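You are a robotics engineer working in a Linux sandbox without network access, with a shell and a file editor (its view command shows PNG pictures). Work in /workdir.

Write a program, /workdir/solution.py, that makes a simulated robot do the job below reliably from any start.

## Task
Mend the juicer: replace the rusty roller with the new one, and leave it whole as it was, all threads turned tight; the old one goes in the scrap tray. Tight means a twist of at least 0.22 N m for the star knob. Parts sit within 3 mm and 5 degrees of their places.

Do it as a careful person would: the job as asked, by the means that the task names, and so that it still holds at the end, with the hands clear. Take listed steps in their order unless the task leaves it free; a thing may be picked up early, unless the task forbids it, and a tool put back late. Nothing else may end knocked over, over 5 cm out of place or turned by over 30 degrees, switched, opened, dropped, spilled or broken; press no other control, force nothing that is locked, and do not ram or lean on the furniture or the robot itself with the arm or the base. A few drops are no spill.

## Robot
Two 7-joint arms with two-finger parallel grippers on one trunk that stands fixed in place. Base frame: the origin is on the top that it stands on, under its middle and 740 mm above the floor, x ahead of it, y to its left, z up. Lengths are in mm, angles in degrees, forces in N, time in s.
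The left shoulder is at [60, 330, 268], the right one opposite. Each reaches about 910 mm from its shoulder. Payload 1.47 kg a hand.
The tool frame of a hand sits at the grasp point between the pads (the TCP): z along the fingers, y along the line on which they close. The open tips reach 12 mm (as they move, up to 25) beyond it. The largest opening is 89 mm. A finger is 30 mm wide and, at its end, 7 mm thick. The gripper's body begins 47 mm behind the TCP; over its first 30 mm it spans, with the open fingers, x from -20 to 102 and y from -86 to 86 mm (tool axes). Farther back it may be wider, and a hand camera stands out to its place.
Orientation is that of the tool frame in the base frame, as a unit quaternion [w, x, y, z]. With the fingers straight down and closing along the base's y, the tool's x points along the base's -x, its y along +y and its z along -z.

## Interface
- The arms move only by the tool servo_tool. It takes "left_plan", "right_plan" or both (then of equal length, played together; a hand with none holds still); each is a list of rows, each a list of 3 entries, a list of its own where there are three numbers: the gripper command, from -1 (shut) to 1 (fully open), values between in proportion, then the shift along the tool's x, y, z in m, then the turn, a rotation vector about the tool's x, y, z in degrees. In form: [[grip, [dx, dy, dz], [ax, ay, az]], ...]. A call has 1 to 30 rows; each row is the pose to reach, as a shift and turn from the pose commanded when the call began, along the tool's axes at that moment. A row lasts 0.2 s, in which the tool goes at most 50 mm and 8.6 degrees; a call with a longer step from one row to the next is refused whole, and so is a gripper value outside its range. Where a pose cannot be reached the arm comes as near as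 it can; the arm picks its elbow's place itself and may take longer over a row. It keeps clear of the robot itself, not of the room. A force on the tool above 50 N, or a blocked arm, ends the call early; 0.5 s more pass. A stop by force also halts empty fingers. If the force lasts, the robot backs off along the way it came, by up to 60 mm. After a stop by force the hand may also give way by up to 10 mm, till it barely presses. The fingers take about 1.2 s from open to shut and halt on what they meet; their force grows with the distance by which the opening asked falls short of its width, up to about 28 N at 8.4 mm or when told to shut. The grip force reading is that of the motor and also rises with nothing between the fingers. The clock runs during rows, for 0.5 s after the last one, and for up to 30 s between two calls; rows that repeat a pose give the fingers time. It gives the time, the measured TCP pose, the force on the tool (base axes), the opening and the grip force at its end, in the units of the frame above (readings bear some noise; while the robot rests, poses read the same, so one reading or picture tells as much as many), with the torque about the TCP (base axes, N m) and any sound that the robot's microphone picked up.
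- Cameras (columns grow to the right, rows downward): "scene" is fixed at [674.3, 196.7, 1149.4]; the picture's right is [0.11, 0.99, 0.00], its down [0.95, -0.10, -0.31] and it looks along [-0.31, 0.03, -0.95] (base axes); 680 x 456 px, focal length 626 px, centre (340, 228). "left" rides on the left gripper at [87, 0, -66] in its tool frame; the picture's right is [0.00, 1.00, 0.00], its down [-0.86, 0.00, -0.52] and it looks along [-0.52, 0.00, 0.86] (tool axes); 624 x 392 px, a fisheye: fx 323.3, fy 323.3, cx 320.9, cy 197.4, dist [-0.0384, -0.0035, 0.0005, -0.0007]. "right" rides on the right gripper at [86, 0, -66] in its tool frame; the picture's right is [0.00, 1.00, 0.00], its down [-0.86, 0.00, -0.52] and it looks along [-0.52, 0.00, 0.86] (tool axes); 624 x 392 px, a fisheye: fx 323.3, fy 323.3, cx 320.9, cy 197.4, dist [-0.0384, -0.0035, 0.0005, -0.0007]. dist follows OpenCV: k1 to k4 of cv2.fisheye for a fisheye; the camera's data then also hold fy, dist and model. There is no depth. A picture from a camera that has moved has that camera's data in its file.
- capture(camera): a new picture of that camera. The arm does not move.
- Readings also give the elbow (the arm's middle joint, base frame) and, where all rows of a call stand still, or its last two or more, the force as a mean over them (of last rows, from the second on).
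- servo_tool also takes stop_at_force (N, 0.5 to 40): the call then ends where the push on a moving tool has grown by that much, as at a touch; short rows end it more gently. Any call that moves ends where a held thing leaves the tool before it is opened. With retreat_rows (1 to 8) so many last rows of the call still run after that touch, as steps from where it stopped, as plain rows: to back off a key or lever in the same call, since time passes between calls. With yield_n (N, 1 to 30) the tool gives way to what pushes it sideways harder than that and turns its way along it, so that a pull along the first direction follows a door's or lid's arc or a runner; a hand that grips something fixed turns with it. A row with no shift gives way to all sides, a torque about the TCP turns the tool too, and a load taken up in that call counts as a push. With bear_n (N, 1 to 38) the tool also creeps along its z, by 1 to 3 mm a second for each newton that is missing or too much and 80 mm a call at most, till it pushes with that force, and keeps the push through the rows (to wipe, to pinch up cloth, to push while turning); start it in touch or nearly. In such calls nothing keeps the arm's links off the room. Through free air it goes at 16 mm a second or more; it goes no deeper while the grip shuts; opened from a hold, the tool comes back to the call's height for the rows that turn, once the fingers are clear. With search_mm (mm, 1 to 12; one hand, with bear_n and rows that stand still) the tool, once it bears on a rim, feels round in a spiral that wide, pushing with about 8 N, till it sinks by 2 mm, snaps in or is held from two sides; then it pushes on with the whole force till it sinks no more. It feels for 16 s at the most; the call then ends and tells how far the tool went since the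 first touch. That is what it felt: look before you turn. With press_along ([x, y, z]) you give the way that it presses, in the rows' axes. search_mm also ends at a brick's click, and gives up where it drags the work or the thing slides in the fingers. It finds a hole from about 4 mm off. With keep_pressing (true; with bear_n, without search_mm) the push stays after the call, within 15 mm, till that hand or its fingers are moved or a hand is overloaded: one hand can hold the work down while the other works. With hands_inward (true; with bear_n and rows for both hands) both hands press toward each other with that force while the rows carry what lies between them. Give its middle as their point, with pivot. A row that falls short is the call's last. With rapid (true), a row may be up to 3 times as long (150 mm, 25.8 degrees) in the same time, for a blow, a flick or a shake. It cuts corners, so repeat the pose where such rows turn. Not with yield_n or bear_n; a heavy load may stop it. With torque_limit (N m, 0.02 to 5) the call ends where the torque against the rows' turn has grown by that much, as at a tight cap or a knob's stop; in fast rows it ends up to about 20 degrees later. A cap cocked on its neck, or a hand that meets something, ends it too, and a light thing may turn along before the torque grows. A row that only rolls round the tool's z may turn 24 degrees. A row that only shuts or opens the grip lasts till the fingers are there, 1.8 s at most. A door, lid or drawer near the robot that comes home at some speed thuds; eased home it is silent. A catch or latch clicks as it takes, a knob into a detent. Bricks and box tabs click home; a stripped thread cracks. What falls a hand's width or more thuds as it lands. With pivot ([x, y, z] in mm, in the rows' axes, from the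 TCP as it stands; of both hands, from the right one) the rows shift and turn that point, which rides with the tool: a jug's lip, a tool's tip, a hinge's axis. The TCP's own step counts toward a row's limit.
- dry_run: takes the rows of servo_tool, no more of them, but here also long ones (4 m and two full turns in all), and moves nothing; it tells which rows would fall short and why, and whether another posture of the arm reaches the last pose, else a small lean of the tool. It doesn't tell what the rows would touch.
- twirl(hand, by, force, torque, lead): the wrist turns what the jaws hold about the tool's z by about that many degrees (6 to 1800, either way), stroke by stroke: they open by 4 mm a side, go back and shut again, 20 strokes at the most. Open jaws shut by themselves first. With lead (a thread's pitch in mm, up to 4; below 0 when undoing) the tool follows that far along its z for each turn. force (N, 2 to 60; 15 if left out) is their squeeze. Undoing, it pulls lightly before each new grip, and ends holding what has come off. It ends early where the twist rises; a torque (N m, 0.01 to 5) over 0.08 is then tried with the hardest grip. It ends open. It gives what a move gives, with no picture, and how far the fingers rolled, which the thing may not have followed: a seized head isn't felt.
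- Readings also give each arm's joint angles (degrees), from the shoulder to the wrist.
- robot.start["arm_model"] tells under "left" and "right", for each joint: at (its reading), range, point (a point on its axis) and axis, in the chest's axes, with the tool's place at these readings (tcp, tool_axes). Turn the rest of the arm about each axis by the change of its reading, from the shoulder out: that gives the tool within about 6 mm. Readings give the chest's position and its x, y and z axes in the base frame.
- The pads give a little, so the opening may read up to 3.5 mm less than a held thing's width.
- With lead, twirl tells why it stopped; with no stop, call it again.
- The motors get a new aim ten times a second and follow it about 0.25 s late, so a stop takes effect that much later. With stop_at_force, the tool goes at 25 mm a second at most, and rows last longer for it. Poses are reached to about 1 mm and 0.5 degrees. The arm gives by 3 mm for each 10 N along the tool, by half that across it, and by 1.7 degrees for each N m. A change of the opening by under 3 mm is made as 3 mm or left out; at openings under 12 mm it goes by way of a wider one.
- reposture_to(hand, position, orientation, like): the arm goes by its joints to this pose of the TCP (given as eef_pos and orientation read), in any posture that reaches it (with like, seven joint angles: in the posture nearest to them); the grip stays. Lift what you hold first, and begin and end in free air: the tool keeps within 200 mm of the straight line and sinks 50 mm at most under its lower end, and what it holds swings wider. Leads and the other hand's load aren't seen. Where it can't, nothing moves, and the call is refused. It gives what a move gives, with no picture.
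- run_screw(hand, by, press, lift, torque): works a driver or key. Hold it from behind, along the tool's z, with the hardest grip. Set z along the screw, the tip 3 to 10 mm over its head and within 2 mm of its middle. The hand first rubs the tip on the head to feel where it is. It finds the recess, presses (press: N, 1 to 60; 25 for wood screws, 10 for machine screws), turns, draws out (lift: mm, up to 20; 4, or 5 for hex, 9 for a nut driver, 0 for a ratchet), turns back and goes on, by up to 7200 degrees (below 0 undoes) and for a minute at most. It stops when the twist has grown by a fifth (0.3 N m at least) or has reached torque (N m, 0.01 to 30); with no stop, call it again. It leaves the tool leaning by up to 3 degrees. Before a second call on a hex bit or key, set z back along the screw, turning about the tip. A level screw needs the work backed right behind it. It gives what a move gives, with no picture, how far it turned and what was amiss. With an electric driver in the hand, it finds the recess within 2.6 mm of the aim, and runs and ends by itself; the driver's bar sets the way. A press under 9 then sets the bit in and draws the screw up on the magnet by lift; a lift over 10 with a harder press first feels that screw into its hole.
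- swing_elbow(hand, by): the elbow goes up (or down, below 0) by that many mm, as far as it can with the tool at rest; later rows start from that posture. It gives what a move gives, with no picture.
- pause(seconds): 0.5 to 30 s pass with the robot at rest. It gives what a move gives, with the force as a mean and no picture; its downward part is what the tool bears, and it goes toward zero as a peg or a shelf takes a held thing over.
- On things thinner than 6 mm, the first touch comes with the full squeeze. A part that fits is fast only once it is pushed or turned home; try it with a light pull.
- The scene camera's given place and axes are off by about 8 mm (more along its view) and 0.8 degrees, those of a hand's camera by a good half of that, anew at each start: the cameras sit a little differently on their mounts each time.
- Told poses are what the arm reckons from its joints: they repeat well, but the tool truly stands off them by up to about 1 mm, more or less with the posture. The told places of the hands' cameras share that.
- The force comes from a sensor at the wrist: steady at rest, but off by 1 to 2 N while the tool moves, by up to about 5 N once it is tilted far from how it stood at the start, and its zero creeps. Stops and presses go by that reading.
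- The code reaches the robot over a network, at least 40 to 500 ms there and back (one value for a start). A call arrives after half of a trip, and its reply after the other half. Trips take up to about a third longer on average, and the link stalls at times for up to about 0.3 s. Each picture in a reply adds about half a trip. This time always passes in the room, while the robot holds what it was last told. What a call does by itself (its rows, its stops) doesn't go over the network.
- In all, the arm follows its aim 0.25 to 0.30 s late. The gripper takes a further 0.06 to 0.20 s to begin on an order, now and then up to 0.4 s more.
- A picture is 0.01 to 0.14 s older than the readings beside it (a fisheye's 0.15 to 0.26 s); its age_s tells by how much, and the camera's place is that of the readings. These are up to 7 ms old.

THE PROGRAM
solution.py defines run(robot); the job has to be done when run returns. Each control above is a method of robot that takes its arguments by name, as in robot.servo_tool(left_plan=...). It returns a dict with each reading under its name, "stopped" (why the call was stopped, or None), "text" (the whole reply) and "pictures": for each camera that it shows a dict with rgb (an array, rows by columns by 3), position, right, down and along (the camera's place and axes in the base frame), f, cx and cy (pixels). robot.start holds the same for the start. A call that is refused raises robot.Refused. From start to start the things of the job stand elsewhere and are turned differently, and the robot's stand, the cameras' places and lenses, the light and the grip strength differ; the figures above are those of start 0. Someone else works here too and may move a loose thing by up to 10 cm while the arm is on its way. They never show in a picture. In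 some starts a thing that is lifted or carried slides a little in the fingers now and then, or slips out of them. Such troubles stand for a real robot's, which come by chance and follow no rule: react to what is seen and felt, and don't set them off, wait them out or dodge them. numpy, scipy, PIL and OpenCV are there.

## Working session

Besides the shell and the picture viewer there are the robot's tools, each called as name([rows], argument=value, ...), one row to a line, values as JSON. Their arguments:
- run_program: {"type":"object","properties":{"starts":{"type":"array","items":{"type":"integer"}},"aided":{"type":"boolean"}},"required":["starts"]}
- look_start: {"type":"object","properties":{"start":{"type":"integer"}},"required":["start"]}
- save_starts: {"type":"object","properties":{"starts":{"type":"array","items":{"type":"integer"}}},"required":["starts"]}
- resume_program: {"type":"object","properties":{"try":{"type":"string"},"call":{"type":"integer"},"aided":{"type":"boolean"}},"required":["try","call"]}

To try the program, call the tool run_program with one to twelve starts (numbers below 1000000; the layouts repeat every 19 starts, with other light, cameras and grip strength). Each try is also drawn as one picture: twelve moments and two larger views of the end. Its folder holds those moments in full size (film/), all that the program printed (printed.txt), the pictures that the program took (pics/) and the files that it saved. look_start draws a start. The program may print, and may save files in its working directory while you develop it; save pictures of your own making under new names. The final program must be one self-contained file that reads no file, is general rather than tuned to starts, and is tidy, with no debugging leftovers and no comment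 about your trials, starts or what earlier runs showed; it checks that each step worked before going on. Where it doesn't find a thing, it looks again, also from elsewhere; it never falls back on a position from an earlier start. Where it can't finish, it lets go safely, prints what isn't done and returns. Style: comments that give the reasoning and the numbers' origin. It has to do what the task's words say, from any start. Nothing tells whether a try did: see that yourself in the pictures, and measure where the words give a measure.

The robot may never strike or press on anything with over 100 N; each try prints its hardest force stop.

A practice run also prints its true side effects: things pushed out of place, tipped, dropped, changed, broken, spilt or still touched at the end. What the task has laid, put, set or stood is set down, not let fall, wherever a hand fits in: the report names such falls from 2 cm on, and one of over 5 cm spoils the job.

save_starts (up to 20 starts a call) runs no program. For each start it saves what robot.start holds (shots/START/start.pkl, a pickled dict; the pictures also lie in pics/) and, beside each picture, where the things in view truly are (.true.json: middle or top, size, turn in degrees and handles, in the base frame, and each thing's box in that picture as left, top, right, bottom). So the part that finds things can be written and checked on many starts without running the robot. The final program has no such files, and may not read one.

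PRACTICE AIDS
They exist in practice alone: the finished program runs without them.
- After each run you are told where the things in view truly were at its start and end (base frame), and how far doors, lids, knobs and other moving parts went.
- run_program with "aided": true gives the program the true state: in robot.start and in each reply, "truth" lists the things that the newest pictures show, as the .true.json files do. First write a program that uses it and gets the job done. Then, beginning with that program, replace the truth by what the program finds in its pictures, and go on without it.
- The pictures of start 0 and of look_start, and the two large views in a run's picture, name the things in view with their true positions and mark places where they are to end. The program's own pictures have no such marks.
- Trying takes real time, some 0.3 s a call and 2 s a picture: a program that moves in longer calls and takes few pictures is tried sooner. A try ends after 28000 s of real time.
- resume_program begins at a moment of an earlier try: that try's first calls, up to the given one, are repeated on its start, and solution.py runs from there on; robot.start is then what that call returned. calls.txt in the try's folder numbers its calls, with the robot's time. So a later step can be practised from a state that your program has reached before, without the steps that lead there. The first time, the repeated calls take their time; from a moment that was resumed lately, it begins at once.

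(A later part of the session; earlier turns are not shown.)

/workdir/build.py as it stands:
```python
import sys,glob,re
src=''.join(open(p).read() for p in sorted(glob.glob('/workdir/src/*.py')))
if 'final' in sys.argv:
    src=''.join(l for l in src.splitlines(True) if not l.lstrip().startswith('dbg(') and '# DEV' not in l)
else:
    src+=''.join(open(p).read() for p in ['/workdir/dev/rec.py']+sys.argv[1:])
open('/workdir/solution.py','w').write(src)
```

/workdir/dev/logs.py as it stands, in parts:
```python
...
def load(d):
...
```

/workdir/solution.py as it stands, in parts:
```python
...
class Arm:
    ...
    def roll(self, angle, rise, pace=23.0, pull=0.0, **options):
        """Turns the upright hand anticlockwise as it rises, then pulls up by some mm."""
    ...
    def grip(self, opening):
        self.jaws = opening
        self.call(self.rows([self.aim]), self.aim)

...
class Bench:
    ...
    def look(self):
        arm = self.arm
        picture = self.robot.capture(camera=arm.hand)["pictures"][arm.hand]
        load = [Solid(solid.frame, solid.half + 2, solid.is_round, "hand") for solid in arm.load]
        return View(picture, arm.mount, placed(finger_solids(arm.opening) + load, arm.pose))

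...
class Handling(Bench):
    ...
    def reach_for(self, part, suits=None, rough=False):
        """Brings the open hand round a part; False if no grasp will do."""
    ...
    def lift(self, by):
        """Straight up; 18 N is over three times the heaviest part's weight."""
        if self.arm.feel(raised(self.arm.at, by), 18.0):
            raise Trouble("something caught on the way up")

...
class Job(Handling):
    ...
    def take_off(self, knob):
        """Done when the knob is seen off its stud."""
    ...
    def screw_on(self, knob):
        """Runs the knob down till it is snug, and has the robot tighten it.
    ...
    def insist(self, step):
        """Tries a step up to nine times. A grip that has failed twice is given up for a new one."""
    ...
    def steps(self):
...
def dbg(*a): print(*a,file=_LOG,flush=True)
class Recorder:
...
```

```bash
cd /workdir; cat > dev/e10.py <<'E'

def run(robot):
    robot = Recorder(robot)
    job = Job(robot)
    for name, step in job.steps():
        dbg("STEP", name)
        job.insist(step)
    arm = job.arm
    def tz():
        r = robot.pause(seconds=0.6)
        return r[arm.hand + "_wrist_torque"][2]
    for knob in job.knobs:
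        job.reach_for(knob)
        arm.grip(0.0)
        zero = tz(); seen = []
        for i in range(8):
            arm.roll(1.5, 0.0)
            seen.append(round(tz() - zero, 2))
        print("loosening twist, N m, each 1.5 deg:", seen)
        arm.grip(knob.opening); job.lift(knob.rise)
E
python3 build.py dev/e10.py; tail -3 solution.py
```

```text
            seen.append(round(tz() - zero, 2))
        print("loosening twist, N m, each 1.5 deg:", seen)
        arm.grip(knob.opening); job.lift(knob.rise)
```

run_program(starts=[343,331,323], aided=true)

```text
start 343: the program ran to its end; ended at 1212 s after 576 calls; force stops 0; side effects: none; picture: runs/034_start343/film.png
truly, at the start (base frame, mm): roller middle [247.0, 281.0, 82.0], turned -135.0 degrees; roller middle [-17.0, 216.0, 62.0], turned -91.0 degrees; roller middle [259.0, 235.0, 82.0], turned -135.0 degrees; green cheek plate middle [245.0, 250.0, 145.0], turned -135.0 degrees; star knob middle [300.0, 314.0, 145.0], turned -135.0 degrees; star knob middle [181.0, 195.0, 145.0], turned -135.0 degrees; rusty roller middle [214.0, 248.0, 82.0], turned -135.0 degrees; cane scrap top [438.0, 424.0, 4.0], turned -135.0 degrees; leaflet middle [492.0, 93.0, 133.0], turned -140.0 degrees; scrap tray middle [438.0, 424.0, 18.0], turned -135.0 degrees
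truly, at the end (base frame, mm): roller middle [247.0, 281.0, 82.0], turned -135.0 degrees; roller middle [213.0, 248.0, 82.0], turned 49.0 degrees; roller middle [259.0, 236.0, 82.0], turned -135.0 degrees; green cheek plate middle [244.0, 250.0, 145.0], turned -135.0 degrees; star knob middle [300.0, 314.0, 145.0], turned 96.0 degrees; star knob middle [181.0, 195.0, 145.0], turned 63.0 degrees; rusty roller middle [434.0, 426.0, 26.0], turned -45.0 degrees; cane scrap top [439.0, 425.0, 4.0], turned -135.0 degrees; leaflet middle [492.0, 93.0, 133.0], turned -140.0 degrees; scrap tray middle [439.0, 425.0, 18.0], turned -135.0 degrees
loosening twist, N m, each 1.5 deg: [-0.14, 0.34, 0.17, -0.11, 0.14, 0.12, -0.05, 0.17]
loosening twist, N m, each 1.5 deg: [-0.21, 0.38, -0.03, -0.2, -0.11, -0.08, -0.04, -0.03]

start 331: the program ran to its end; ended at 1054 s after 538 calls; force stops 0; side effects: none; picture: runs/034_start331/film.png
truly, at the start (base frame, mm): roller middle [285.0, -318.0, 82.0], turned -45.0 degrees; roller middle [567.0, -385.0, 22.0], turned 135.0 degrees; roller middle [330.0, -306.0, 82.0], turned -45.0 degrees; green cheek plate middle [316.0, -321.0, 145.0], turned -45.0 degrees; star knob middle [252.0, -266.0, 145.0], turned -45.0 degrees; star knob middle [370.0, -385.0, 145.0], turned -45.0 degrees; rusty roller middle [318.0, -352.0, 82.0], turned -45.0 degrees; cane scrap top [141.0, -127.0, 4.0], turned -45.0 degrees; leaflet middle [532.0, -162.0, 133.0], turned -28.0 degrees
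truly, at the end (base frame, mm): roller middle [285.0, -318.0, 82.0], turned -45.0 degrees; roller middle [318.0, -351.0, 82.0], turned 26.0 degrees; roller middle [330.0, -306.0, 82.0], turned -45.0 degrees; green cheek plate middle [316.0, -321.0, 145.0], turned -45.0 degrees; star knob middle [252.0, -266.0, 145.0], turned -173.0 degrees; star knob middle [370.0, -385.0, 145.0], turned 178.0 degrees; rusty roller middle [138.0, -123.0, 26.0], turned 45.0 degrees; cane scrap top [142.0, -128.0, 4.0], turned -45.0 degrees; leaflet middle [532.0, -162.0, 133.0], turned -28.0 degrees; scrap tray middle [142.0, -128.0, 18.0], turned -45.0 degrees
loosening twist, N m, each 1.5 deg: [0.28, 0.03, 0.18, -0.1, 0.0, -0.11, 0.15, 0.09]
loosening twist, N m, each 1.5 deg: [0.4, 0.44, -0.12, 0.1, 0.31, -0.09, -0.06, 0.26]

start 323: the program ran to its end; ended at 1112 s after 562 calls; force stops 0; side effects: none; picture: runs/034_start323/film.png
truly, at the start (base frame, mm): roller middle [354.0, 250.0, 82.0], turned 45.0 degrees; roller middle [591.0, 459.0, 62.0], turned 37.0 degrees; roller middle [341.0, 295.0, 82.0], turned 45.0 degrees; green cheek plate middle [356.0, 280.0, 145.0], turned 45.0 degrees; star knob middle [301.0, 216.0, 145.0], turned 45.0 degrees; star knob middle [420.0, 335.0, 145.0], turned 45.0 degrees; rusty roller middle [387.0, 283.0, 82.0], turned 45.0 degrees; cane scrap top [163.0, 106.0, 4.0], turned 45.0 degrees; leaflet middle [232.0, 577.0, 133.0], turned 35.0 degrees
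truly, at the end (base frame, mm): roller middle [354.0, 249.0, 82.0], turned 45.0 degrees; roller middle [388.0, 283.0, 82.0], turned 38.0 degrees; roller middle [341.0, 295.0, 82.0], turned 45.0 degrees; green cheek plate middle [356.0, 280.0, 145.0], turned 45.0 degrees; star knob middle [301.0, 216.0, 145.0], turned -87.0 degrees; star knob middle [420.0, 335.0, 145.0], turned -75.0 degrees; rusty roller middle [155.0, 101.0, 26.0], turned 135.0 degrees; cane scrap top [164.0, 106.0, 4.0], turned 45.0 degrees; leaflet middle [232.0, 577.0, 133.0], turned 35.0 degrees; scrap tray middle [164.0, 106.0, 18.0], turned 45.0 degrees
loosening twist, N m, each 1.5 deg: [0.05, -0.33, -0.28, -0.32, -0.46, -0.12, -0.13, -0.17]
loosening twist, N m, each 1.5 deg: [-0.47, -0.38, -0.37, -0.38, -0.18, -0.31, 0.05, -0.23]
```

```bash
cd /workdir; for s in 343 323; do echo == $s; awk '/STEP seeing/,0' runs/034_start$s/trace.txt | grep -v "reposture\|capture\|locate\|travel" | tail -44 | head -21 | sed 's/q=.*//' | cut -c1-170; done
```

```text
== 343
  #526  t=1133.7 reach_for/descend/feel l n=8 {'stop_at_force': 5.0} p=[298.4 314.  188.4] h=-4.0 ti=0.1 F=[ 1.44  0.58 -1.14] T=[-0.09  0.2   0.  ] op=47.3 gf=0.0 
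  #528  t=1136.5 reach_for/descend/feel l n=8 {'stop_at_force': 5.0} p=[298.4 314.3 161.1] h=-4.0 ti=0.1 F=[ 1.45  0.63 -1.12] T=[-0.12  0.21  0.  ] op=47.3 gf=0.0 
  #529  t=1138.1 grip l n=1  p=[298.5 314.1 161.3] h=-4.0 ti=0.1 F=[ 1.31  0.18 -0.77] T=[-0.17  0.25 -0.01] op=34.0 gf=28.1 
  #530 pause t=1139.4 tz r n=0 {'seconds': 0.6} p=[ 201.7 -188.8  330. ] h=15.1 ti=0.1 F=[-0.21 -0.13 -0.02] T=[-0.01 -0.04  0.01] op=0.0 gf=22.4 
  #531  t=1141.2 roll l n=5  p=[298.5 314.1 161.3] h=-2.6 ti=0.1 F=[ 1.48  0.74 -0.68] T=[0.04 0.04 0.06] op=34.0 gf=27.9 
  #532 pause t=1142.5 tz r n=0 {'seconds': 0.6} p=[ 201.7 -188.8  330. ] h=15.1 ti=0.1 F=[-0.16 -0.11 -0.01] T=[-0.01 -0.01  0.01] op=0.0 gf=22.6 
  #533  t=1144.2 roll l n=5  p=[298.5 314.1 161.3] h=-0.9 ti=0.1 F=[ 1.37  0.67 -0.84] T=[-0.53  0.11 -0.17] op=34.0 gf=27.7 
  #534 pause t=1145.5 tz r n=0 {'seconds': 0.6} p=[ 201.7 -188.7  330.1] h=15.1 ti=0.1 F=[-0.13 -0.12 -0.02] T=[-0.02 -0.02  0.  ] op=0.0 gf=22.5 
  #535  t=1147.3 roll l n=5  p=[298.5 314.1 161.3] h=0.6 ti=0.1 F=[ 1.3   0.47 -0.9 ] T=[-0.41  0.29 -0.21] op=34.0 gf=28.1 
  #536 pause t=1148.9 tz r n=0 {'seconds': 0.6} p=[ 201.7 -188.8  330. ] h=15.1 ti=0.1 F=[-0.12 -0.13  0.  ] T=[ 0.01 -0.02  0.  ] op=0.0 gf=22.8 
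  #537  t=1150.6 roll l n=5  p=[298.5 314.  161.1] h=2.1 ti=0.1 F=[ 1.34  0.58 -0.78] T=[0.06 0.08 0.22] op=34.0 gf=28.3 
  #538 pause t=1151.9 tz r n=0 {'seconds': 0.6} p=[ 201.7 -188.7  330. ] h=15.1 ti=0.1 F=[-0.12 -0.14  0.02] T=[-0.01  0.    0.01] op=0.0 gf=22.3 
  #539  t=1153.7 roll l n=5  p=[298.5 314.  161. ] h=3.7 ti=0.0 F=[ 1.33  0.68 -0.83] T=[-0.59  0.16  0.14] op=34.0 gf=27.6 
  #540 pause t=1155.0 tz r n=0 {'seconds': 0.6} p=[ 201.7 -188.7  330. ] h=15.1 ti=0.1 F=[-0.12 -0.14  0.02] T=[ 0.   -0.02  0.  ] op=0.0 gf=22.2 
  #541  t=1156.8 roll l n=5  p=[298.5 314.  160.8] h=5.2 ti=0.0 F=[ 1.36  0.51 -0.65] T=[-0.71  0.18  0.11] op=34.0 gf=27.7 
  #542 pause t=1158.2 tz r n=0 {'seconds': 0.6} p=[ 201.7 -188.7  330. ] h=15.1 ti=0.1 F=[-0.11 -0.16  0.01] T=[-0.01 -0.03  0.  ] op=0.0 gf=22.2 
  #543  t=1159.9 roll l n=5  p=[298.5 314.  160.7] h=6.7 ti=0.0 F=[ 1.31  0.41 -0.77] T=[ 0.44  0.2  -0.01] op=34.0 gf=27.4 
  #544 pause t=1161.2 tz r n=0 {'seconds': 0.6} p=[ 201.7 -188.8  330. ] h=15.1 ti=0.1 F=[-0.12 -0.13  0.02] T=[-0.01 -0.01  0.  ] op=0.0 gf=22.2 
  #545  t=1163.0 roll l n=5  p=[298.4 313.9 160.6] h=8.3 ti=0.0 F=[ 2.47  0.21 -1.08] T=[-0.66  0.23  0.09] op=34.0 gf=28.3 
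  #546 pause t=1164.4 tz r n=0 {'seconds': 0.6} p=[ 201.7 -188.7  330.1] h=15.1 ti=0.1 F=[-0.13 -0.09  0.01] T=[ 0.   -0.02  0.  ] op=0.0 gf=22.2 
  #547  t=1165.7 grip l n=1  p=[298.9 313.9 161.1] h=8.3 ti=0.1 F=[ 1.48  0.4  -1.62] T=[-0.07  0.22  0.01] op=47.6 gf=0.1 
== 323
  #513  t=1032.5 reach_for/descend/feel l n=8 {'stop_at_force': 5.0} p=[302.  215.7 188.2] h=-25.2 ti=-0.2 F=[ 0.06 -0.38  0.66] T=[0.04 0.01 0.  ] op=47.2 gf=0.0 
  #515  t=1035.4 reach_for/descend/feel l n=8 {'stop_at_force': 5.0} p=[301.9 215.8 161.1] h=-25.2 ti=-0.2 F=[ 0.05 -0.48  0.49] T=[0.09 0.01 0.  ] op=47.2 gf=0.0 
  #516  t=1037.0 grip l n=1  p=[302.  216.3 161.1] h=-25.1 ti=0.0 F=[0.42 0.89 0.91] T=[ 0.04 -0.09 -0.17] op=34.0 gf=27.8 
  #517 pause t=1038.3 tz r n=0 {'seconds': 0.6} p=[ 327.1 -329.9  356.8] h=180.0 ti=0.0 F=[-0.2  -0.38  0.97] T=[ 0.07  0.   -0.01] op=88.8 gf=0.0 
  #518  t=1040.1 roll l n=5  p=[302.  216.3 161.1] h=-23.7 ti=0.0 F=[0.44 0.23 0.91] T=[ 0.54 -0.29  0.09] op=34.0 gf=28.0 
  #519 pause t=1041.5 tz r n=0 {'seconds': 0.6} p=[ 327.1 -329.9  356.8] h=180.0 ti=0.0 F=[-0.18 -0.39  0.98] T=[ 0.09 -0.03 -0.02] op=88.8 gf=0.1 
  #520  t=1043.2 roll l n=5  p=[302.  216.3 160.9] h=-22.3 ti=0.0 F=[ 0.09 -0.3   0.97] T=[-0.35  0.2  -0.12] op=34.0 gf=27.7 
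  #521 pause t=1044.6 tz r n=0 {'seconds': 0.6} p=[ 327.1 -329.9  356.8] h=180.0 ti=0.0 F=[-0.16 -0.38  1.03] T=[ 0.05 -0.02 -0.02] op=88.8 gf=0.1 
  #522  t=1046.4 roll l n=5  p=[302.  216.3 160.7] h=-20.8 ti=0.0 F=[-0.1  -0.62  0.95] T=[-0.29  0.17  0.15] op=34.0 gf=27.6 
  #523 pause t=1047.7 tz r n=0 {'seconds': 0.6} p=[ 327.1 -329.9  356.8] h=180.0 ti=0.0 F=[-0.16 -0.37  1.05] T=[ 0.07 -0.03 -0.02] op=88.8 gf=0.1 
  #524  t=1049.6 roll l n=5  p=[302.  216.3 160.6] h=-19.3 ti=0.0 F=[ 0.78 -1.06  0.54] T=[ 0.44 -0.3   0.16] op=34.0 gf=27.7 
  #525 pause t=1051.0 tz r n=0 {'seconds': 0.6} p=[ 327.1 -329.9  356.8] h=180.0 ti=0.0 F=[-0.13 -0.37  1.08] T=[ 0.08 -0.04 -0.01] op=88.8 gf=0.0 
  #526  t=1053.5 roll l n=5  p=[302.  216.3 160.7] h=-17.6 ti=0.0 F=[ 0.44 -0.62  0.58] T=[-0.16  0.03  0.19] op=34.0 gf=27.8 
  #527 pause t=1054.9 tz r n=0 {'seconds': 0.6} p=[ 327.1 -329.9  356.8] h=180.0 ti=0.0 F=[-0.18 -0.35  1.04] T=[ 0.08 -0.03 -0.01] op=88.8 gf=0.0 
  #528  t=1056.7 roll l n=5  p=[302.1 216.2 160.5] h=-16.2 ti=0.0 F=[2.99 2.76 0.66] T=[-0.3   0.23 -0.1 ] op=34.0 gf=27.7 
  #529 pause t=1058.0 tz r n=0 {'seconds': 0.6} p=[ 327.1 -329.9  356.8] h=180.0 ti=0.0 F=[-0.18 -0.35  1.04] T=[ 0.09 -0.03 -0.01] op=88.8 gf=0.0 
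  #530  t=1059.8 roll l n=5  p=[302.1 216.2 160.6] h=-14.7 ti=-0.1 F=[1.98 4.22 0.6 ] T=[-0.02 -0.01 -0.12] op=34.0 gf=28.3 
  #531 pause t=1061.1 tz r n=0 {'seconds': 0.6} p=[ 327.1 -329.9  356.8] h=180.0 ti=0.0 F=[-0.18 -0.3   1.08] T=[ 0.07 -0.02 -0.01] op=88.8 gf=0.2 
  #532  t=1062.9 roll l n=5  p=[302.1 216.2 160.6] h=-13.0 ti=-0.1 F=[1.74 3.78 0.61] T=[-0.31  0.02  0.05] op=34.0 gf=27.7 
  #533 pause t=1064.2 tz r n=0 {'seconds': 0.6} p=[ 327.1 -329.9  356.8] h=180.0 ti=0.0 F=[-0.17 -0.3   1.06] T=[ 0.05 -0.03 -0.02] op=88.8 gf=0.0 
  #534  t=1066.6 grip l n=1  p=[302.  216.3 159.2] h=-13.0 ti=-0.1 F=[-0.03 -0.19  0.43] T=[0.03 0.   0.01] op=48.5 gf=0.0 
```

```bash
cd /workdir; cat > tmp/s12.py <<'E'
import pickle,sys
for d in sys.argv[1:]:
    f=open('runs/'+d+'/log.pkl','rb'); last=None; out=[]; n=0
    while True:
        try: name,k,rep,tag=pickle.load(f)
        except Exception: break
        if name=='twirl': print(d,n,rep['text'][:700].replace('\n',' | ') if d==sys.argv[1] and not out else ''); out.append(1)
        if out and rep.get('truth'):
            ks=[(t['centre'],t['turn'] if 'turn' in t else None) for t in rep['truth'] if 'knob' in t['name']]
            if ks!=last and ks: print('   ',n,name,ks); last=ks
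        n+=1
E
python3 tmp/s12.py 034_start343 | cut -c1-900 | head -60; ls runs/034_start343
```

```text
034_start343 390 t: 827.9 | left_eef_pos: [298.2, 314.0, 160.8] | left_orientation: [-0.001, 0.992, 0.123, -0.004] | left_ft_force: [0.7, 0.7, -1.1] | left_mean force: [0.74, 0.8, -0.97] | left_wrist_torque: [-0.11, 0.09, 0.0] | left_opening: 50.3 | left_grasp_force: 0.1 | left_joint angles: [2.2, -45.3, 1.6, 165.1, 1.4, 60.6, 16.8] | left_elbow: [-111.0, 334.8, 512.0] | right_eef_pos: [201.7, -188.7, 330.1] | right_orientation: [0.0, 0.991, 0.131, 0.001] | right_ft_force: [0.0, -0.1, 0.0] | right_mean force: [0.02, -0.09, -0.11] | right_wrist_torque: [0.0, -0.01, 0.0] | right_opening: 0.0 | right_grasp_force: 22.1 | right_joint angles: [43.6, -55.8, 0.7, 141.9, 0.6, 93.8, 29.0] | right_elbow: [-94.1, -476.1, 475.9] | chest position: [-0.1, 0.0,
    390 twirl [([300.0, 314.0, 145.0], None), ([182.0, -57.0, 14.0], None)]
    402 servo_tool [([300.0, 314.0, 145.0], None), ([222.0, -5.0, 14.0], None)]
    435 servo_tool [([300.0, 314.0, 145.0], None), ([222.0, -4.0, 54.0], None)]
    437 servo_tool [([300.0, 314.0, 145.0], None), ([182.0, 191.0, 181.0], None)]
    438 servo_tool [([300.0, 314.0, 145.0], None), ([182.0, 195.0, 181.0], None)]
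    440 dry_run [([300.0, 314.0, 145.0], None), ([181.0, 195.0, 181.0], None)]
    441 capture [([300.0, 314.0, 145.0], None), ([182.0, 195.0, 181.0], None)]
    442 servo_tool [([300.0, 314.0, 145.0], None), ([182.0, 195.0, 165.0], None)]
    444 servo_tool [([300.0, 314.0, 145.0], None), ([182.0, 195.0, 160.0], None)]
    445 servo_tool [([300.0, 314.0, 145.0], None), ([182.0, 195.0, 155.0], None)]
    446 servo_tool [([300.0, 314.0, 145.0], None), ([181.0, 195.0, 152.0], None)]
    460 servo_tool [([300.0, 314.0, 145.0], None), ([181.0, 195.0, 151.0], None)]
    465 servo_tool [([300.0, 314.0, 145.0], None), ([181.0, 195.0, 150.0], None)]
    470 servo_tool [([300.0, 314.0, 145.0], None), ([181.0, 195.0, 149.0], None)]
    475 servo_tool [([300.0, 314.0, 145.0], None), ([181.0, 195.0, 148.0], None)]
    480 servo_tool [([300.0, 314.0, 145.0], None), ([181.0, 195.0, 147.0], None)]
    485 servo_tool [([300.0, 314.0, 145.0], None), ([181.0, 195.0, 146.0], None)]
    495 servo_tool [([300.0, 314.0, 145.0], None), ([181.0, 195.0, 145.0], None)]
034_start343 498 
034_start343 506 
calls.txt
film
film.png
log.pkl
pics
printed.txt
solution.py
trace.txt
```

```bash
cd /workdir; ls dev runs | tr '\n' ' ' | cut -c1-2500; echo; grep -l "twirl\|torque_limit" dev/*.py; python3 - <<'E'
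import pickle
f=open('/workdir/runs/034_start343/log.pkl','rb'); n=0
while True:
    try: name,k,rep,tag=pickle.load(f)
    except Exception: break
    if name=='twirl':
        print(n,[ (a,b) for a,b in rep.items() if a not in('truth','text','pictures') and not a.startswith(('left','right','chest'))]); print(rep['text'].split('\n')[-4:])
        print([t for t in rep['truth'] if 'knob' in t['name']][:1])
    n+=1
E
```

```text
dev: at.py coarse.py e1.py e10.py e2.py e3.py e4.py e5.py e6.py e7.py e8.py e9.py ed.py f.sh fake.py fall.py feas.py logs.py moved.py phys.py rec.py refine.py risk.py st.sh survey.py sv.py tr.sh trc.sh vt.py w.sh why.py world.py xlib.py  runs: 002_start4 003_start4 004_start4 005_start4 006_start4 007_start4 010_start5 010_start7 011_start0 011_start1 011_start13 011_start14 011_start17 011_start18 011_start2 011_start3 011_start8 011_start9 012_start13 012_start4 013_start13 013_start4 014_start0 014_start1 014_start10 014_start14 014_start2 014_start3 014_start4 014_start6 015_start1 015_start4 016_start0 016_start3 016_start6 016_start7 017_start1 018_start0 019_start17 019_start5 019_start7 019_start9 020_start0 020_start1 020_start10 020_start11 020_start2 020_start4 020_start7 020_start8 021_start12 021_start13 021_start14 021_start15 021_start16 021_start18 021_start3 021_start6 022_start0 023_start0 024_start19 024_start20 024_start22 024_start23 024_start25 024_start27 024_start31 024_start33 030_start21 030_start226 030_start24 030_start242 030_start258 030_start26 030_start272 030_start28 030_start31 030_start36 030_start43 030_start63 031_start12 031_start258 031_start3 031_start6 032_start300 032_start301 032_start303 032_start304 032_start305 032_start306 032_start307 032_start308 032_start312 032_start314 032_start315 032_start317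 033_start323 033_start325 033_start327 033_start329 033_start331 033_start333 033_start335 033_start337 033_start339 033_start341 033_start343 033_start345 034_start323 034_start331 034_start343 

dev/e1.py
dev/e6.py
dev/world.py
390 [('stopped', 'the twist at the wrist rose to the torque asked for'), ('t', 827.9), ('fingers rolled', 1.0), ('strokes', 2)]
['chest axes: [[1.0, 0.0, 0.0], [0.0, 1.0, 0.0], [0.0, 0.0, 1.0]]', 'fingers rolled: 1.0', 'strokes: 2', 'stopped: the twist at the wrist rose to the torque asked for']
[{'name': 'star knob', 'centre': [300.0, 314.0, 145.0], 'size': [34.0, 34.0, 28.0], 'yaw': 84.0, 'tilt': 0, 'foot_top_z': [131.0, 159.0]}]
498 [('stopped', None), ('t', 1080.2), ('fingers rolled', 60.0), ('strokes', 2)]
['chest position: [-0.1, 0.0, 267.8]', 'chest axes: [[1.0, 0.0, 0.0], [0.0, 1.0, 0.0], [0.0, 0.0, 1.0]]', 'fingers rolled: 60.0', 'strokes: 2']
[{'name': 'star knob', 'centre': [300.0, 314.0, 145.0], 'size': [34.0, 34.0, 28.0], 'yaw': 84.0, 'tilt': 0, 'foot_top_z': [131.0, 159.0]}]
506 [('stopped', 'the twist at the wrist rose to the torque asked for'), ('t', 1105.2), ('fingers rolled', 0.0), ('strokes', 2)]
['chest axes: [[1.0, 0.0, 0.0], [0.0, 1.0, 0.0], [0.0, 0.0, 1.0]]', 'fingers rolled: 0.0', 'strokes: 2', 'stopped: the twist at the wrist rose to the torque asked for']
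[{'name': 'star knob', 'centre': [300.0, 314.0, 145.0], 'size': [34.0, 34.0, 28.0], 'yaw': 84.0, 'tilt': 0, 'foot_top_z': [131.0, 159.0]}]
```

```bash
cd /workdir; cat dev/e6.py | cut -c1-200 | head -60; grep -n "twirl\|torque" dev/world.py | cut -c1-220; for r in 002 003 004 005 006 007; do echo $r; grep -c . runs/${r}_start4/printed.txt; done; awk '/STEP tightening the second/,/STEP seeing/' runs/034_start343/trace.txt | grep "^on\|^twirl\|twirl t=" | cut -c1-170
```

```text
def run(robot):
    robot=Recorder(robot); job=Job(robot); job.survey(); arm=job.arm
    def ky(k):
        job.look(); t=min([t for t in robot.truth if t['name']=='star knob'],key=lambda t:np.linalg.norm(t['centre']-k.home.p)); return t['yaw'],t['foot_top_z']
    def tq(tag,k,n=6):
        T=[];F=[]
        for _ in range(n):
            arm.read(robot._r.pause(seconds=0.5)); T.append(arm.torque);F.append(arm.force)
        T=np.array(T)
        dbg('TQ',tag,'aim',round(arm.at[3],1),'h',round(heading_of(arm.pose),1),'knob',ky(k),'Tz',T[:,2],'mean',T[:,2].mean().round(2),'sdxy',T[:,:2].std(0),'F',np.mean(F,0))
    k=job.knobs[0]; job.reach_for(k); tq('open',k,2)
    arm.grip(0.0); tq('shut',k)
    for i in range(3): arm.roll(4,0.0); tq('loosen',k,4)
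    arm.roll(60,0.15); tq('loose',k)
    arm.roll(-40,-0.1); tq('back',k)
    for i in range(16): arm.roll(-5,0.0); tq('tighten',k)
    arm.grip(48); tq('open',k,2); job.lift(55)
    k=job.knobs[1]; job.reach_for(k); tq('open',k,2)
    def tw(**kw):
        r=robot.twirl(hand=arm.hand,**kw); arm.read(r); arm.aim=arm.pose; dbg('TW',kw,[l for l in r['text'].split('\n') if not l.startswith(('left','right','chest'))],ky(k))
    tw(by=-200,force=28,lead=-1.0)
    tw(by=400,force=15,lead=1.0,torque=0.35)
    tw(by=90,force=28,lead=1.0,torque=0.35)
    tw(by=90,force=28,lead=1.0,torque=0.5)
    arm.jaws=48; arm.grip(48); job.lift(55); job.look()
134:                    if gap<=0 and 'torque_limit' in k: st['stopped']='the torque grew'; break
150:    def twirl(s,**k): return {**s.state,'stopped':'the twist at the wrist rose to the torque asked for'}
002
118
003
111
004
64
005
70
006
56
007
80
on -270 6.0 None [-0.05  2.09  3.08]
on -270 5.25 None [0.6  2.54 3.76]
on -270 4.5 None [ 1.24  0.65 -0.62]
on -270 3.75 None [0.04 2.99 3.02]
on -270 3.0 None [-0.22  3.59  3.3 ]
on -270 2.25 None [-3.34  3.23  3.98]
on -270 1.5 None [ 0.75  0.81 -0.43]
on -270 0.75 stopped in row 28 (left hand): the torque grew by the amount asked; the commanded pose is now the measured one [-1.82  1.24  0.75]
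  #498 twirl t=1080.2 screw_on/tighten l n=0 {'by': 60, 'force': 28, 'torque': 0.4, 'lead': 1.0} p=[180.4 195.8 160.6] h=-81.6 ti=0.4 F=[ 1.17  0.63 -0.95] T=[-0.12  0.19
twirl None 0 270 -17.864192368329306 -81.56351885609885
on -270 0.0 stopped in row 2 (left hand): the torque grew by the amount asked; the commanded pose is now the measured one [ 3.6 -1.1 -0.9]
  #506 twirl t=1105.2 screw_on/tighten l n=0 {'by': 60, 'force': 28, 'torque': 0.4, 'lead': 1.0} p=[181.  195.3 160.8] h=-21.3 ti=0.1 F=[ 1.43  0.63 -0.99] T=[-0.11  0.2 
twirl the twist at the wrist rose to the torque asked for -270 0 -22.218325853756426 -21.316702186787182
```

```bash
cd /workdir; cat > tmp/s13.py <<'E'
import pickle,sys,glob
import numpy as np
from scipy.spatial.transform import Rotation
def wrap(a): return (a+180)%360-180
for d in sorted(sum([glob.glob('runs/'+p+'_start*') for p in sys.argv[1:]],[])):
    try: f=open(d+'/log.pkl','rb')
    except: continue
    jy=None; prev=None; snug=None; line=[]
    while True:
        try: name,k,rep,tag=pickle.load(f)
        except Exception: break
        tr=rep.get('truth') or []
        if jy is None:
            p=[t for t in tr if 'plate' in t['name']]
            if p: jy=p[0]['yaw']
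        h='left' if 'left_plan' in k or k.get('hand')=='left' else 'right'
        if h+'_eef_pos' not in rep: continue
        ks=[t for t in tr if 'knob' in t['name'] and np.hypot(*(np.array(t['centre'])-rep[h+'_eef_pos'])[:2])<10]
        if not ks: continue
        y=wrap(ks[0]['yaw']-jy)
        if 'torque_limit' in k and rep['stopped']: snug=y
        if name=='twirl': line.append(f"snug {snug} before {prev} after {y} rolled {rep['fingers rolled']} strokes {rep['strokes']} {'OK' if rep['stopped'] else '--'}")
        prev=y
    print(d[5:],' | '.join(line))
E
python3 tmp/s13.py 032 033 034
```

```text
032_start300 snug -126.0 before -126.0 after -133.0 rolled 1.0 strokes 2 OK | snug -130.0 before -130.0 after -148.0 rolled 10.0 strokes 2 OK
032_start301 snug -129.0 before -128.0 after -138.0 rolled 1.0 strokes 2 OK | snug -138.0 before -138.0 after -151.0 rolled 10.0 strokes 2 OK
032_start303 snug -127.0 before -127.0 after -135.0 rolled 1.0 strokes 2 OK | snug -134.0 before -134.0 after -154.0 rolled 10.0 strokes 2 OK
032_start304 snug 15.0 before 15.0 after 3.0 rolled 8.0 strokes 2 OK | snug -148.0 before -148.0 after -168.0 rolled 10.0 strokes 2 OK
032_start305 snug -130.0 before -130.0 after -138.0 rolled 0.0 strokes 2 OK | snug 74.0 before 74.0 after 61.0 rolled 9.0 strokes 2 OK
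032_start306 snug -145.0 before -144.0 after -158.0 rolled 10.0 strokes 2 OK | snug -151.0 before -151.0 after -165.0 rolled 1.0 strokes 2 OK
032_start307 snug -143.0 before -142.0 after -154.0 rolled 1.0 strokes 2 OK | snug -134.0 before -134.0 after -152.0 rolled 15.0 strokes 2 OK
032_start308 snug -129.0 before -129.0 after -141.0 rolled 10.0 strokes 2 OK | snug -132.0 before -132.0 after -155.0 rolled 15.0 strokes 2 OK
032_start312 snug -130.0 before -130.0 after -138.0 rolled 1.0 strokes 2 OK | snug 133.0 before 133.0 after 109.0 rolled 31.0 strokes 2 OK
032_start314 snug -136.0 before -136.0 after -157.0 rolled 9.0 strokes 2 OK | snug -136.0 before -136.0 after -156.0 rolled 15.0 strokes 2 OK
032_start315 snug -129.0 before -129.0 after -140.0 rolled 10.0 strokes 2 OK | snug -135.0 before -135.0 after -150.0 rolled 20.0 strokes 2 OK
032_start317 snug -131.0 before -130.0 after -146.0 rolled 25.0 strokes 2 OK | snug 64.0 before 64.0 after 49.0 rolled 10.0 strokes 2 OK
033_start323 snug -149.0 before -148.0 after -163.0 rolled 6.0 strokes 2 OK | snug -120.0 before -119.0 after -132.0 rolled 10.0 strokes 2 OK
033_start325 snug -129.0 before -129.0 after -137.0 rolled 10.0 strokes 2 OK | snug -135.0 before -135.0 after -148.0 rolled 15.0 strokes 2 OK
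033_start327 snug -128.0 before -128.0 after -137.0 rolled 1.0 strokes 2 OK | snug -135.0 before -135.0 after -155.0 rolled 28.0 strokes 2 OK
033_start329 snug -129.0 before -128.0 after -147.0 rolled 25.0 strokes 2 OK | snug -132.0 before -132.0 after -146.0 rolled 10.0 strokes 2 OK
033_start331 snug -129.0 before -129.0 after -141.0 rolled 10.0 strokes 2 OK | snug -150.0 before -150.0 after -161.0 rolled 1.0 strokes 2 OK
033_start333 snug -130.0 before -129.0 after -147.0 rolled 10.0 strokes 2 OK | snug -132.0 before -132.0 after -157.0 rolled 21.0 strokes 2 OK
033_start335 snug -127.0 before -127.0 after -141.0 rolled 1.0 strokes 2 OK | snug -134.0 before -134.0 after -147.0 rolled 11.0 strokes 2 OK
033_start337 snug -129.0 before -129.0 after -144.0 rolled 10.0 strokes 2 OK | snug -135.0 before -135.0 after -147.0 rolled 1.0 strokes 2 OK
033_start339 snug -130.0 before -130.0 after -146.0 rolled 25.0 strokes 2 OK | snug -140.0 before -140.0 after -148.0 rolled 1.0 strokes 2 OK
033_start341 snug -130.0 before -130.0 after -139.0 rolled 1.0 strokes 2 OK | snug -137.0 before -137.0 after -150.0 rolled 1.0 strokes 2 OK
033_start343 snug -130.0 before -130.0 after -143.0 rolled 14.0 strokes 2 OK | snug -162.0 before -162.0 after 178.0 rolled 19.0 strokes 2 OK
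033_start345 snug -132.0 before -132.0 after -149.0 rolled 9.0 strokes 2 OK | snug -134.0 before -134.0 after -149.0 rolled 10.0 strokes 2 OK
034_start323 snug -131.0 before -131.0 after -142.0 rolled 7.0 strokes 2 OK | snug -112.0 before -112.0 after -129.0 rolled 10.0 strokes 2 OK
034_start331 snug -128.0 before -128.0 after -139.0 rolled 10.0 strokes 2 OK | snug -134.0 before -133.0 after -148.0 rolled 10.0 strokes 2 OK
034_start343 snug -130.0 before -130.0 after -141.0 rolled 1.0 strokes 2 OK | snug -140.0 before -140.0 after -167.0 rolled 60.0 strokes 2 -- | snug -167.0 before -167.0 after -166.0 rolled 0.0 strokes 2 OK
```

```bash
cd /workdir; f=$(grep -l "^TQ" runs/*/trace.txt | tail -1); echo $f; grep "^TQ\|^TW" $f | sed 's/sdxy.*//' | cut -c1-230
```

```text
runs/015_start4/trace.txt
TQ open aim 18.5 h 18.5 knob (-45.0, [131.0, 159.0]) Tz [-0.01  0.  ] mean -0.0 
TQ shut aim 18.5 h 18.4 knob (-45.0, [131.0, 159.0]) Tz [ 0.14 -0.09 -0.12  0.01  0.03 -0.12] mean -0.02 
TQ loosen aim 22.5 h 22.3 knob (-41.0, [131.0, 159.0]) Tz [ 0.   -0.06 -0.04 -0.05] mean -0.04 
TQ loosen aim 26.5 h 26.3 knob (-36.0, [131.0, 159.0]) Tz [ 0.03 -0.04  0.01  0.02] mean 0.0 
TQ loosen aim 30.5 h 30.4 knob (-32.0, [131.0, 159.0]) Tz [-0.03  0.04  0.01  0.03] mean 0.01 
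TQ loose aim 90.5 h 90.4 knob (29.0, [131.0, 159.0]) Tz [ 0.01 -0.03 -0.01 -0.04 -0.04 -0.02] mean -0.02 
TQ back aim 50.5 h 50.6 knob (-10.0, [131.0, 159.0]) Tz [ 0.02 -0.02 -0.03  0.   -0.03 -0.03] mean -0.02 
TQ tighten aim 45.5 h 45.6 knob (-15.0, [131.0, 159.0]) Tz [-0.04 -0.01  0.03 -0.05  0.03 -0.04] mean -0.01 
TQ tighten aim 40.5 h 40.6 knob (-19.0, [131.0, 159.0]) Tz [-0.03  0.   -0.04 -0.05  0.03  0.01] mean -0.01 
TQ tighten aim 35.5 h 35.5 knob (-24.0, [131.0, 159.0]) Tz [-0.04  0.03  0.02  0.02 -0.03  0.01] mean 0.0 
TQ tighten aim 30.5 h 30.4 knob (-28.0, [131.0, 159.0]) Tz [ 0.02  0.    0.04 -0.04  0.02 -0.01] mean 0.0 
TQ tighten aim 25.5 h 25.4 knob (-33.0, [131.0, 159.0]) Tz [ 0.03  0.   -0.03  0.03  0.02  0.05] mean 0.02 
TQ tighten aim 20.5 h 20.7 knob (-37.0, [131.0, 159.0]) Tz [ 0.05 -0.01  0.03 -0.02 -0.03 -0.04] mean -0.0 
TQ tighten aim 15.5 h 15.7 knob (-42.0, [131.0, 159.0]) Tz [ 0.1  -0.09  0.09  0.09 -0.09  0.01] mean 0.02 
TQ tighten aim 10.5 h 10.4 knob (-47.0, [131.0, 159.0]) Tz [ 0.08  0.17  0.17  0.17 -0.16 -0.1 ] mean 0.06 
TQ tighten aim 5.5 h 5.3 knob (-52.0, [131.0, 159.0]) Tz [-0.21 -0.2  -0.23 -0.24  0.27  0.24] mean -0.06 
TQ tighten aim 0.5 h 0.3 knob (-56.0, [131.0, 159.0]) Tz [ 0.24  0.05 -0.1  -0.01  0.12 -0.06] mean 0.04 
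TQ tighten aim -4.5 h -4.5 knob (-60.0, [131.0, 159.0]) Tz [0.3  0.07 0.02 0.23 0.22 0.18] mean 0.17 
TQ tighten aim -9.5 h -9.5 knob (-64.0, [131.0, 159.0]) Tz [ 0.29  0.24  0.19  0.23  0.13 -0.09] mean 0.16 
TQ tighten aim -14.5 h -14.4 knob (-68.0, [131.0, 159.0]) Tz [0.08 0.29 0.03 0.15 0.22 0.23] mean 0.17 
TQ tighten aim -19.5 h -19.0 knob (-71.0, [131.0, 159.0]) Tz [ 0.23  0.14  0.02  0.   -0.01  0.08] mean 0.08 
TQ tighten aim -24.5 h -24.5 knob (-71.0, [131.0, 159.0]) Tz [ 0.05  0.35 -0.03  0.03 -0.08  0.17] mean 0.08 
TQ tighten aim -29.5 h -29.4 knob (-72.0, [131.0, 159.0]) Tz [ 0.26  0.26 -0.14  0.13 -0.16  0.07] mean 0.07 
TQ open aim -29.5 h -29.5 knob (-72.0, [131.0, 159.0]) Tz [0.   0.01] mean 0.0 
TQ open aim -9.9 h -9.8 knob (-45.0, [131.0, 159.0]) Tz [-0.01  0.  ] mean -0.0 
TW {'by': -200, 'force': 28, 'lead': -1.0} ['t: 315.7', 'fingers rolled: -200.0', 'strokes: 2'] (155.0, [131.0, 159.0])
TW {'by': 400, 'force': 15, 'lead': 1.0, 'torque': 0.35} ['t: 333.6', 'fingers rolled: 210.0', 'strokes: 3', 'stopped: the twist at the wrist rose to the torque asked for'] (-63.0, [131.0, 159.0])
TW {'by': 90, 'force': 28, 'lead': 1.0, 'torque': 0.35} ['t: 347.2', 'fingers rolled: 1.0', 'strokes: 2', 'stopped: the twist at the wrist rose to the torque asked for'] (-71.0, [131.0, 159.0])
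TW {'by': 90, 'force': 28, 'lead': 1.0, 'torque': 0.5} ['t: 360.6', 'fingers rolled: 0.0', 'strokes: 2', 'stopped: the twist at the wrist rose to the torque asked for'] (-72.0, [131.0, 159.0])
```

```bash
cd /workdir; cat > dev/e10.py <<'E'

def run(robot):
    robot = Recorder(robot)
    job = Job(robot)
    job.insist(job.survey)
    arm = job.arm
    def ky(k):
        job.look()
        return min([t for t in robot.truth if t['name']=='star knob'],key=lambda t:np.linalg.norm(t['centre']-k.home.p))['yaw']
    def amp(n=6):
        return max(abs(robot._r.pause(seconds=0.5)[arm.hand + "_wrist_torque"][2]) for _ in range(n))
    for knob in job.knobs:
        job.reach_for(knob); arm.grip(0.0); first = amp(); arm.grip(knob.opening)
        job.insist(lambda: job.take_off(knob))
        job.insist(lambda: job.screw_on(knob))
        y0 = ky(knob)
        job.reach_for(knob)
        arm.grip(0.0)
        seen = [(round(wrap(ky(knob) - y0)), amp())]
        for i in range(10):
            arm.roll(4, 0.0)
            seen.append((round(wrap(ky(knob) - y0)), amp(5)))
            if seen[-1][1] < 0.07 and seen[-2][1] < 0.09: break
        print("at start", first, "| backed off deg: twist", " ".join(f"{a}:{b:.2f}" for a, b in seen))
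        arm.roll(-wrap(ky(knob) - y0) + 8, 0.0)
        arm.grip(knob.opening); job.lift(knob.rise)
E
python3 build.py dev/e10.py; tail -2 solution.py
```

```text
        arm.roll(-wrap(ky(knob) - y0) + 8, 0.0)
        arm.grip(knob.opening); job.lift(knob.rise)
```

run_program(starts=[300,301,325,327,341], aided=true)

```text
start 300: the program ran to its end; ended at 1046 s after 514 calls; force stops 0; side effects: none; picture: runs/035_start300/film.png
truly, at the start (base frame, mm): roller middle [247.0, 281.0, 82.0], turned -135.0 degrees; roller middle [285.0, 146.0, 62.0], turned 71.0 degrees; roller middle [260.0, 235.0, 82.0], turned -135.0 degrees; green cheek plate middle [245.0, 250.0, 145.0], turned -135.0 degrees; star knob middle [300.0, 314.0, 145.0], turned -135.0 degrees; star knob middle [181.0, 195.0, 145.0], turned -135.0 degrees; rusty roller middle [214.0, 248.0, 82.0], turned -135.0 degrees; cane scrap top [438.0, 424.0, 4.0], turned -135.0 degrees; leaflet middle [442.0, 12.0, 133.0], turned -146.0 degrees; scrap tray middle [438.0, 424.0, 18.0], turned -135.0 degrees
truly, at the end (base frame, mm): roller middle [247.0, 281.0, 82.0], turned -135.0 degrees; roller middle [285.0, 146.0, 62.0], turned 71.0 degrees; roller middle [260.0, 235.0, 82.0], turned -135.0 degrees; green cheek plate middle [245.0, 250.0, 145.0], turned -135.0 degrees; star knob middle [300.0, 314.0, 145.0], turned 88.0 degrees; star knob middle [181.0, 195.0, 145.0], turned 86.0 degrees; rusty roller middle [214.0, 248.0, 82.0], turned -135.0 degrees; cane scrap top [438.0, 424.0, 4.0], turned -135.0 degrees; leaflet middle [442.0, 12.0, 133.0], turned -146.0 degrees; scrap tray middle [438.0, 424.0, 18.0], turned -135.0 degrees
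at start 0.16 | backed off deg: twist 0:0.18 4:0.23 7:0.30 11:0.25 14:0.17 18:0.12 22:0.04 26:0.01
at start 0.15 | backed off deg: twist 0:0.31 3:0.38 7:0.06 11:0.23 15:0.18 19:0.13 23:0.10 27:0.06 30:0.03

start 301: the program ran to its end; ended at 1056 s after 513 calls; force stops 0; side effects: none; picture: runs/035_start301/film.png
truly, at the start (base frame, mm): roller middle [247.0, 281.0, 82.0], turned -135.0 degrees; roller middle [301.0, 171.0, 62.0], turned -180.0 degrees; roller middle [260.0, 235.0, 82.0], turned -135.0 degrees; green cheek plate middle [245.0, 250.0, 145.0], turned -135.0 degrees; star knob middle [300.0, 314.0, 145.0], turned -135.0 degrees; star knob middle [181.0, 195.0, 145.0], turned -135.0 degrees; rusty roller middle [214.0, 248.0, 82.0], turned -135.0 degrees; cane scrap top [438.0, 424.0, 4.0], turned -135.0 degrees; leaflet middle [566.0, 112.0, 133.0], turned -130.0 degrees; scrap tray middle [438.0, 424.0, 18.0], turned -135.0 degrees
truly, at the end (base frame, mm): roller middle [247.0, 281.0, 82.0], turned -135.0 degrees; roller middle [301.0, 171.0, 62.0], turned -180.0 degrees; roller middle [260.0, 235.0, 82.0], turned -135.0 degrees; green cheek plate middle [245.0, 250.0, 145.0], turned -135.0 degrees; star knob middle [300.0, 314.0, 145.0], turned 71.0 degrees; star knob middle [181.0, 195.0, 145.0], turned 83.0 degrees; rusty roller middle [214.0, 248.0, 82.0], turned -135.0 degrees; cane scrap top [438.0, 424.0, 4.0], turned -135.0 degrees; scrap tray middle [438.0, 424.0, 18.0], turned -135.0 degrees; leaflet middle [566.0, 112.0, 133.0], turned -130.0 degrees
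at start 0.16 | backed off deg: twist 0:0.20 4:0.37 9:0.36 12:0.29 17:0.20 21:0.10 25:0.09 29:0.07 33:0.06
at start 0.19 | backed off deg: twist 0:0.23 2:0.28 6:0.20 10:0.24 14:0.20 19:0.18 24:0.18 29:0.13 33:0.07 37:0.07 41:0.07

start 325: the program ran to its end; ended at 807 s after 466 calls; force stops 0; side effects: none; picture: runs/035_start325/film.png
truly, at the start (base frame, mm): roller middle [318.0, 281.0, 82.0], turned -135.0 degrees; roller middle [105.0, 10.0, 62.0], turned 22.0 degrees; roller middle [330.0, 236.0, 82.0], turned -135.0 degrees; green cheek plate middle [316.0, 250.0, 145.0], turned -135.0 degrees; star knob middle [370.0, 314.0, 145.0], turned -135.0 degrees; star knob middle [252.0, 195.0, 145.0], turned -135.0 degrees; rusty roller middle [285.0, 248.0, 82.0], turned -135.0 degrees; cane scrap top [509.0, 424.0, 4.0], turned -135.0 degrees; leaflet middle [540.0, 47.0, 133.0], turned -132.0 degrees
truly, at the end (base frame, mm): roller middle [318.0, 281.0, 82.0], turned -135.0 degrees; roller middle [105.0, 10.0, 62.0], turned 22.0 degrees; roller middle [330.0, 236.0, 82.0], turned -135.0 degrees; green cheek plate middle [316.0, 250.0, 145.0], turned -135.0 degrees; star knob middle [370.0, 314.0, 145.0], turned 84.0 degrees; star knob middle [252.0, 195.0, 145.0], turned 87.0 degrees; rusty roller middle [285.0, 248.0, 82.0], turned -135.0 degrees; cane scrap top [509.0, 424.0, 4.0], turned -135.0 degrees; leaflet middle [540.0, 47.0, 133.0], turned -132.0 degrees; scrap tray middle [509.0, 424.0, 18.0], turned -135.0 degrees
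at start 0.14 | backed off deg: twist 0:0.40 4:0.34 8:0.33 12:0.25 16:0.16 20:0.12 24:0.04 28:0.01
at start 0.14 | backed off deg: twist 0:0.22 4:0.22 8:0.24 12:0.16 16:0.10 20:0.07 25:0.04

start 327: the program ran to its end; ended at 1006 s after 476 calls; force stops 0; side effects: none; picture: runs/035_start327/film.png
truly, at the start (base frame, mm): roller middle [285.0, -318.0, 82.0], turned -45.0 degrees; roller middle [478.0, -310.0, 62.0], turned -65.0 degrees; roller middle [330.0, -306.0, 82.0], turned -45.0 degrees; green cheek plate middle [316.0, -321.0, 145.0], turned -45.0 degrees; star knob middle [252.0, -266.0, 145.0], turned -45.0 degrees; star knob middle [370.0, -385.0, 145.0], turned -45.0 degrees; rusty roller middle [318.0, -352.0, 82.0], turned -45.0 degrees; cane scrap top [141.0, -127.0, 4.0], turned -45.0 degrees; scrap tray middle [141.0, -127.0, 18.0], turned -45.0 degrees; leaflet middle [625.0, -125.0, 133.0], turned -54.0 degrees
truly, at the end (base frame, mm): roller middle [285.0, -318.0, 82.0], turned -45.0 degrees; roller middle [478.0, -310.0, 62.0], turned -65.0 degrees; roller middle [330.0, -306.0, 82.0], turned -45.0 degrees; green cheek plate middle [316.0, -321.0, 145.0], turned -45.0 degrees; star knob middle [252.0, -266.0, 145.0], turned 175.0 degrees; star knob middle [370.0, -385.0, 145.0], turned 177.0 degrees; rusty roller middle [318.0, -352.0, 82.0], turned -45.0 degrees; cane scrap top [141.0, -127.0, 4.0], turned -45.0 degrees; leaflet middle [625.0, -125.0, 133.0], turned -54.0 degrees; scrap tray middle [141.0, -127.0, 18.0], turned -45.0 degrees
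at start 0.13 | backed off deg: twist 0:0.27 3:0.30 7:0.27 11:0.20 15:0.17 19:0.10 23:0.05 27:0.04
at start 0.13 | backed off deg: twist 0:0.10 4:0.32 8:0.22 11:0.17 15:0.09 19:0.02 23:0.01

start 341: the program ran to its end; ended at 842 s after 501 calls; force stops 0; side effects: none; picture: runs/035_start341/film.png
truly, at the start (base frame, mm): roller middle [247.0, 281.0, 82.0], turned -135.0 degrees; roller middle [177.0, 363.0, 62.0], turned 72.0 degrees; roller middle [259.0, 235.0, 82.0], turned -135.0 degrees; green cheek plate middle [245.0, 250.0, 145.0], turned -135.0 degrees; star knob middle [300.0, 314.0, 145.0], turned -135.0 degrees; star knob middle [181.0, 195.0, 145.0], turned -135.0 degrees; rusty roller middle [214.0, 248.0, 82.0], turned -135.0 degrees; cane scrap top [438.0, 424.0, 4.0], turned -135.0 degrees; leaflet middle [464.0, 58.0, 133.0], turned -134.0 degrees; scrap tray middle [438.0, 424.0, 18.0], turned -135.0 degrees
truly, at the end (base frame, mm): roller middle [247.0, 281.0, 82.0], turned -135.0 degrees; roller middle [177.0, 363.0, 62.0], turned 72.0 degrees; roller middle [259.0, 235.0, 82.0], turned -135.0 degrees; green cheek plate middle [245.0, 250.0, 145.0], turned -135.0 degrees; star knob middle [300.0, 314.0, 145.0], turned 88.0 degrees; star knob middle [181.0, 195.0, 145.0], turned 87.0 degrees; rusty roller middle [214.0, 248.0, 82.0], turned -135.0 degrees; cane scrap top [438.0, 424.0, 4.0], turned -135.0 degrees; leaflet middle [464.0, 58.0, 133.0], turned -134.0 degrees; scrap tray middle [438.0, 424.0, 18.0], turned -135.0 degrees
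at start 0.15 | backed off deg: twist 0:0.08 3:0.38 6:0.34 10:0.25 14:0.17 18:0.14 22:0.08 25:0.03
at start 0.12 | backed off deg: twist 0:0.42 4:0.24 7:0.33 11:0.25 14:0.13 18:0.13 22:0.08 25:0.06
```

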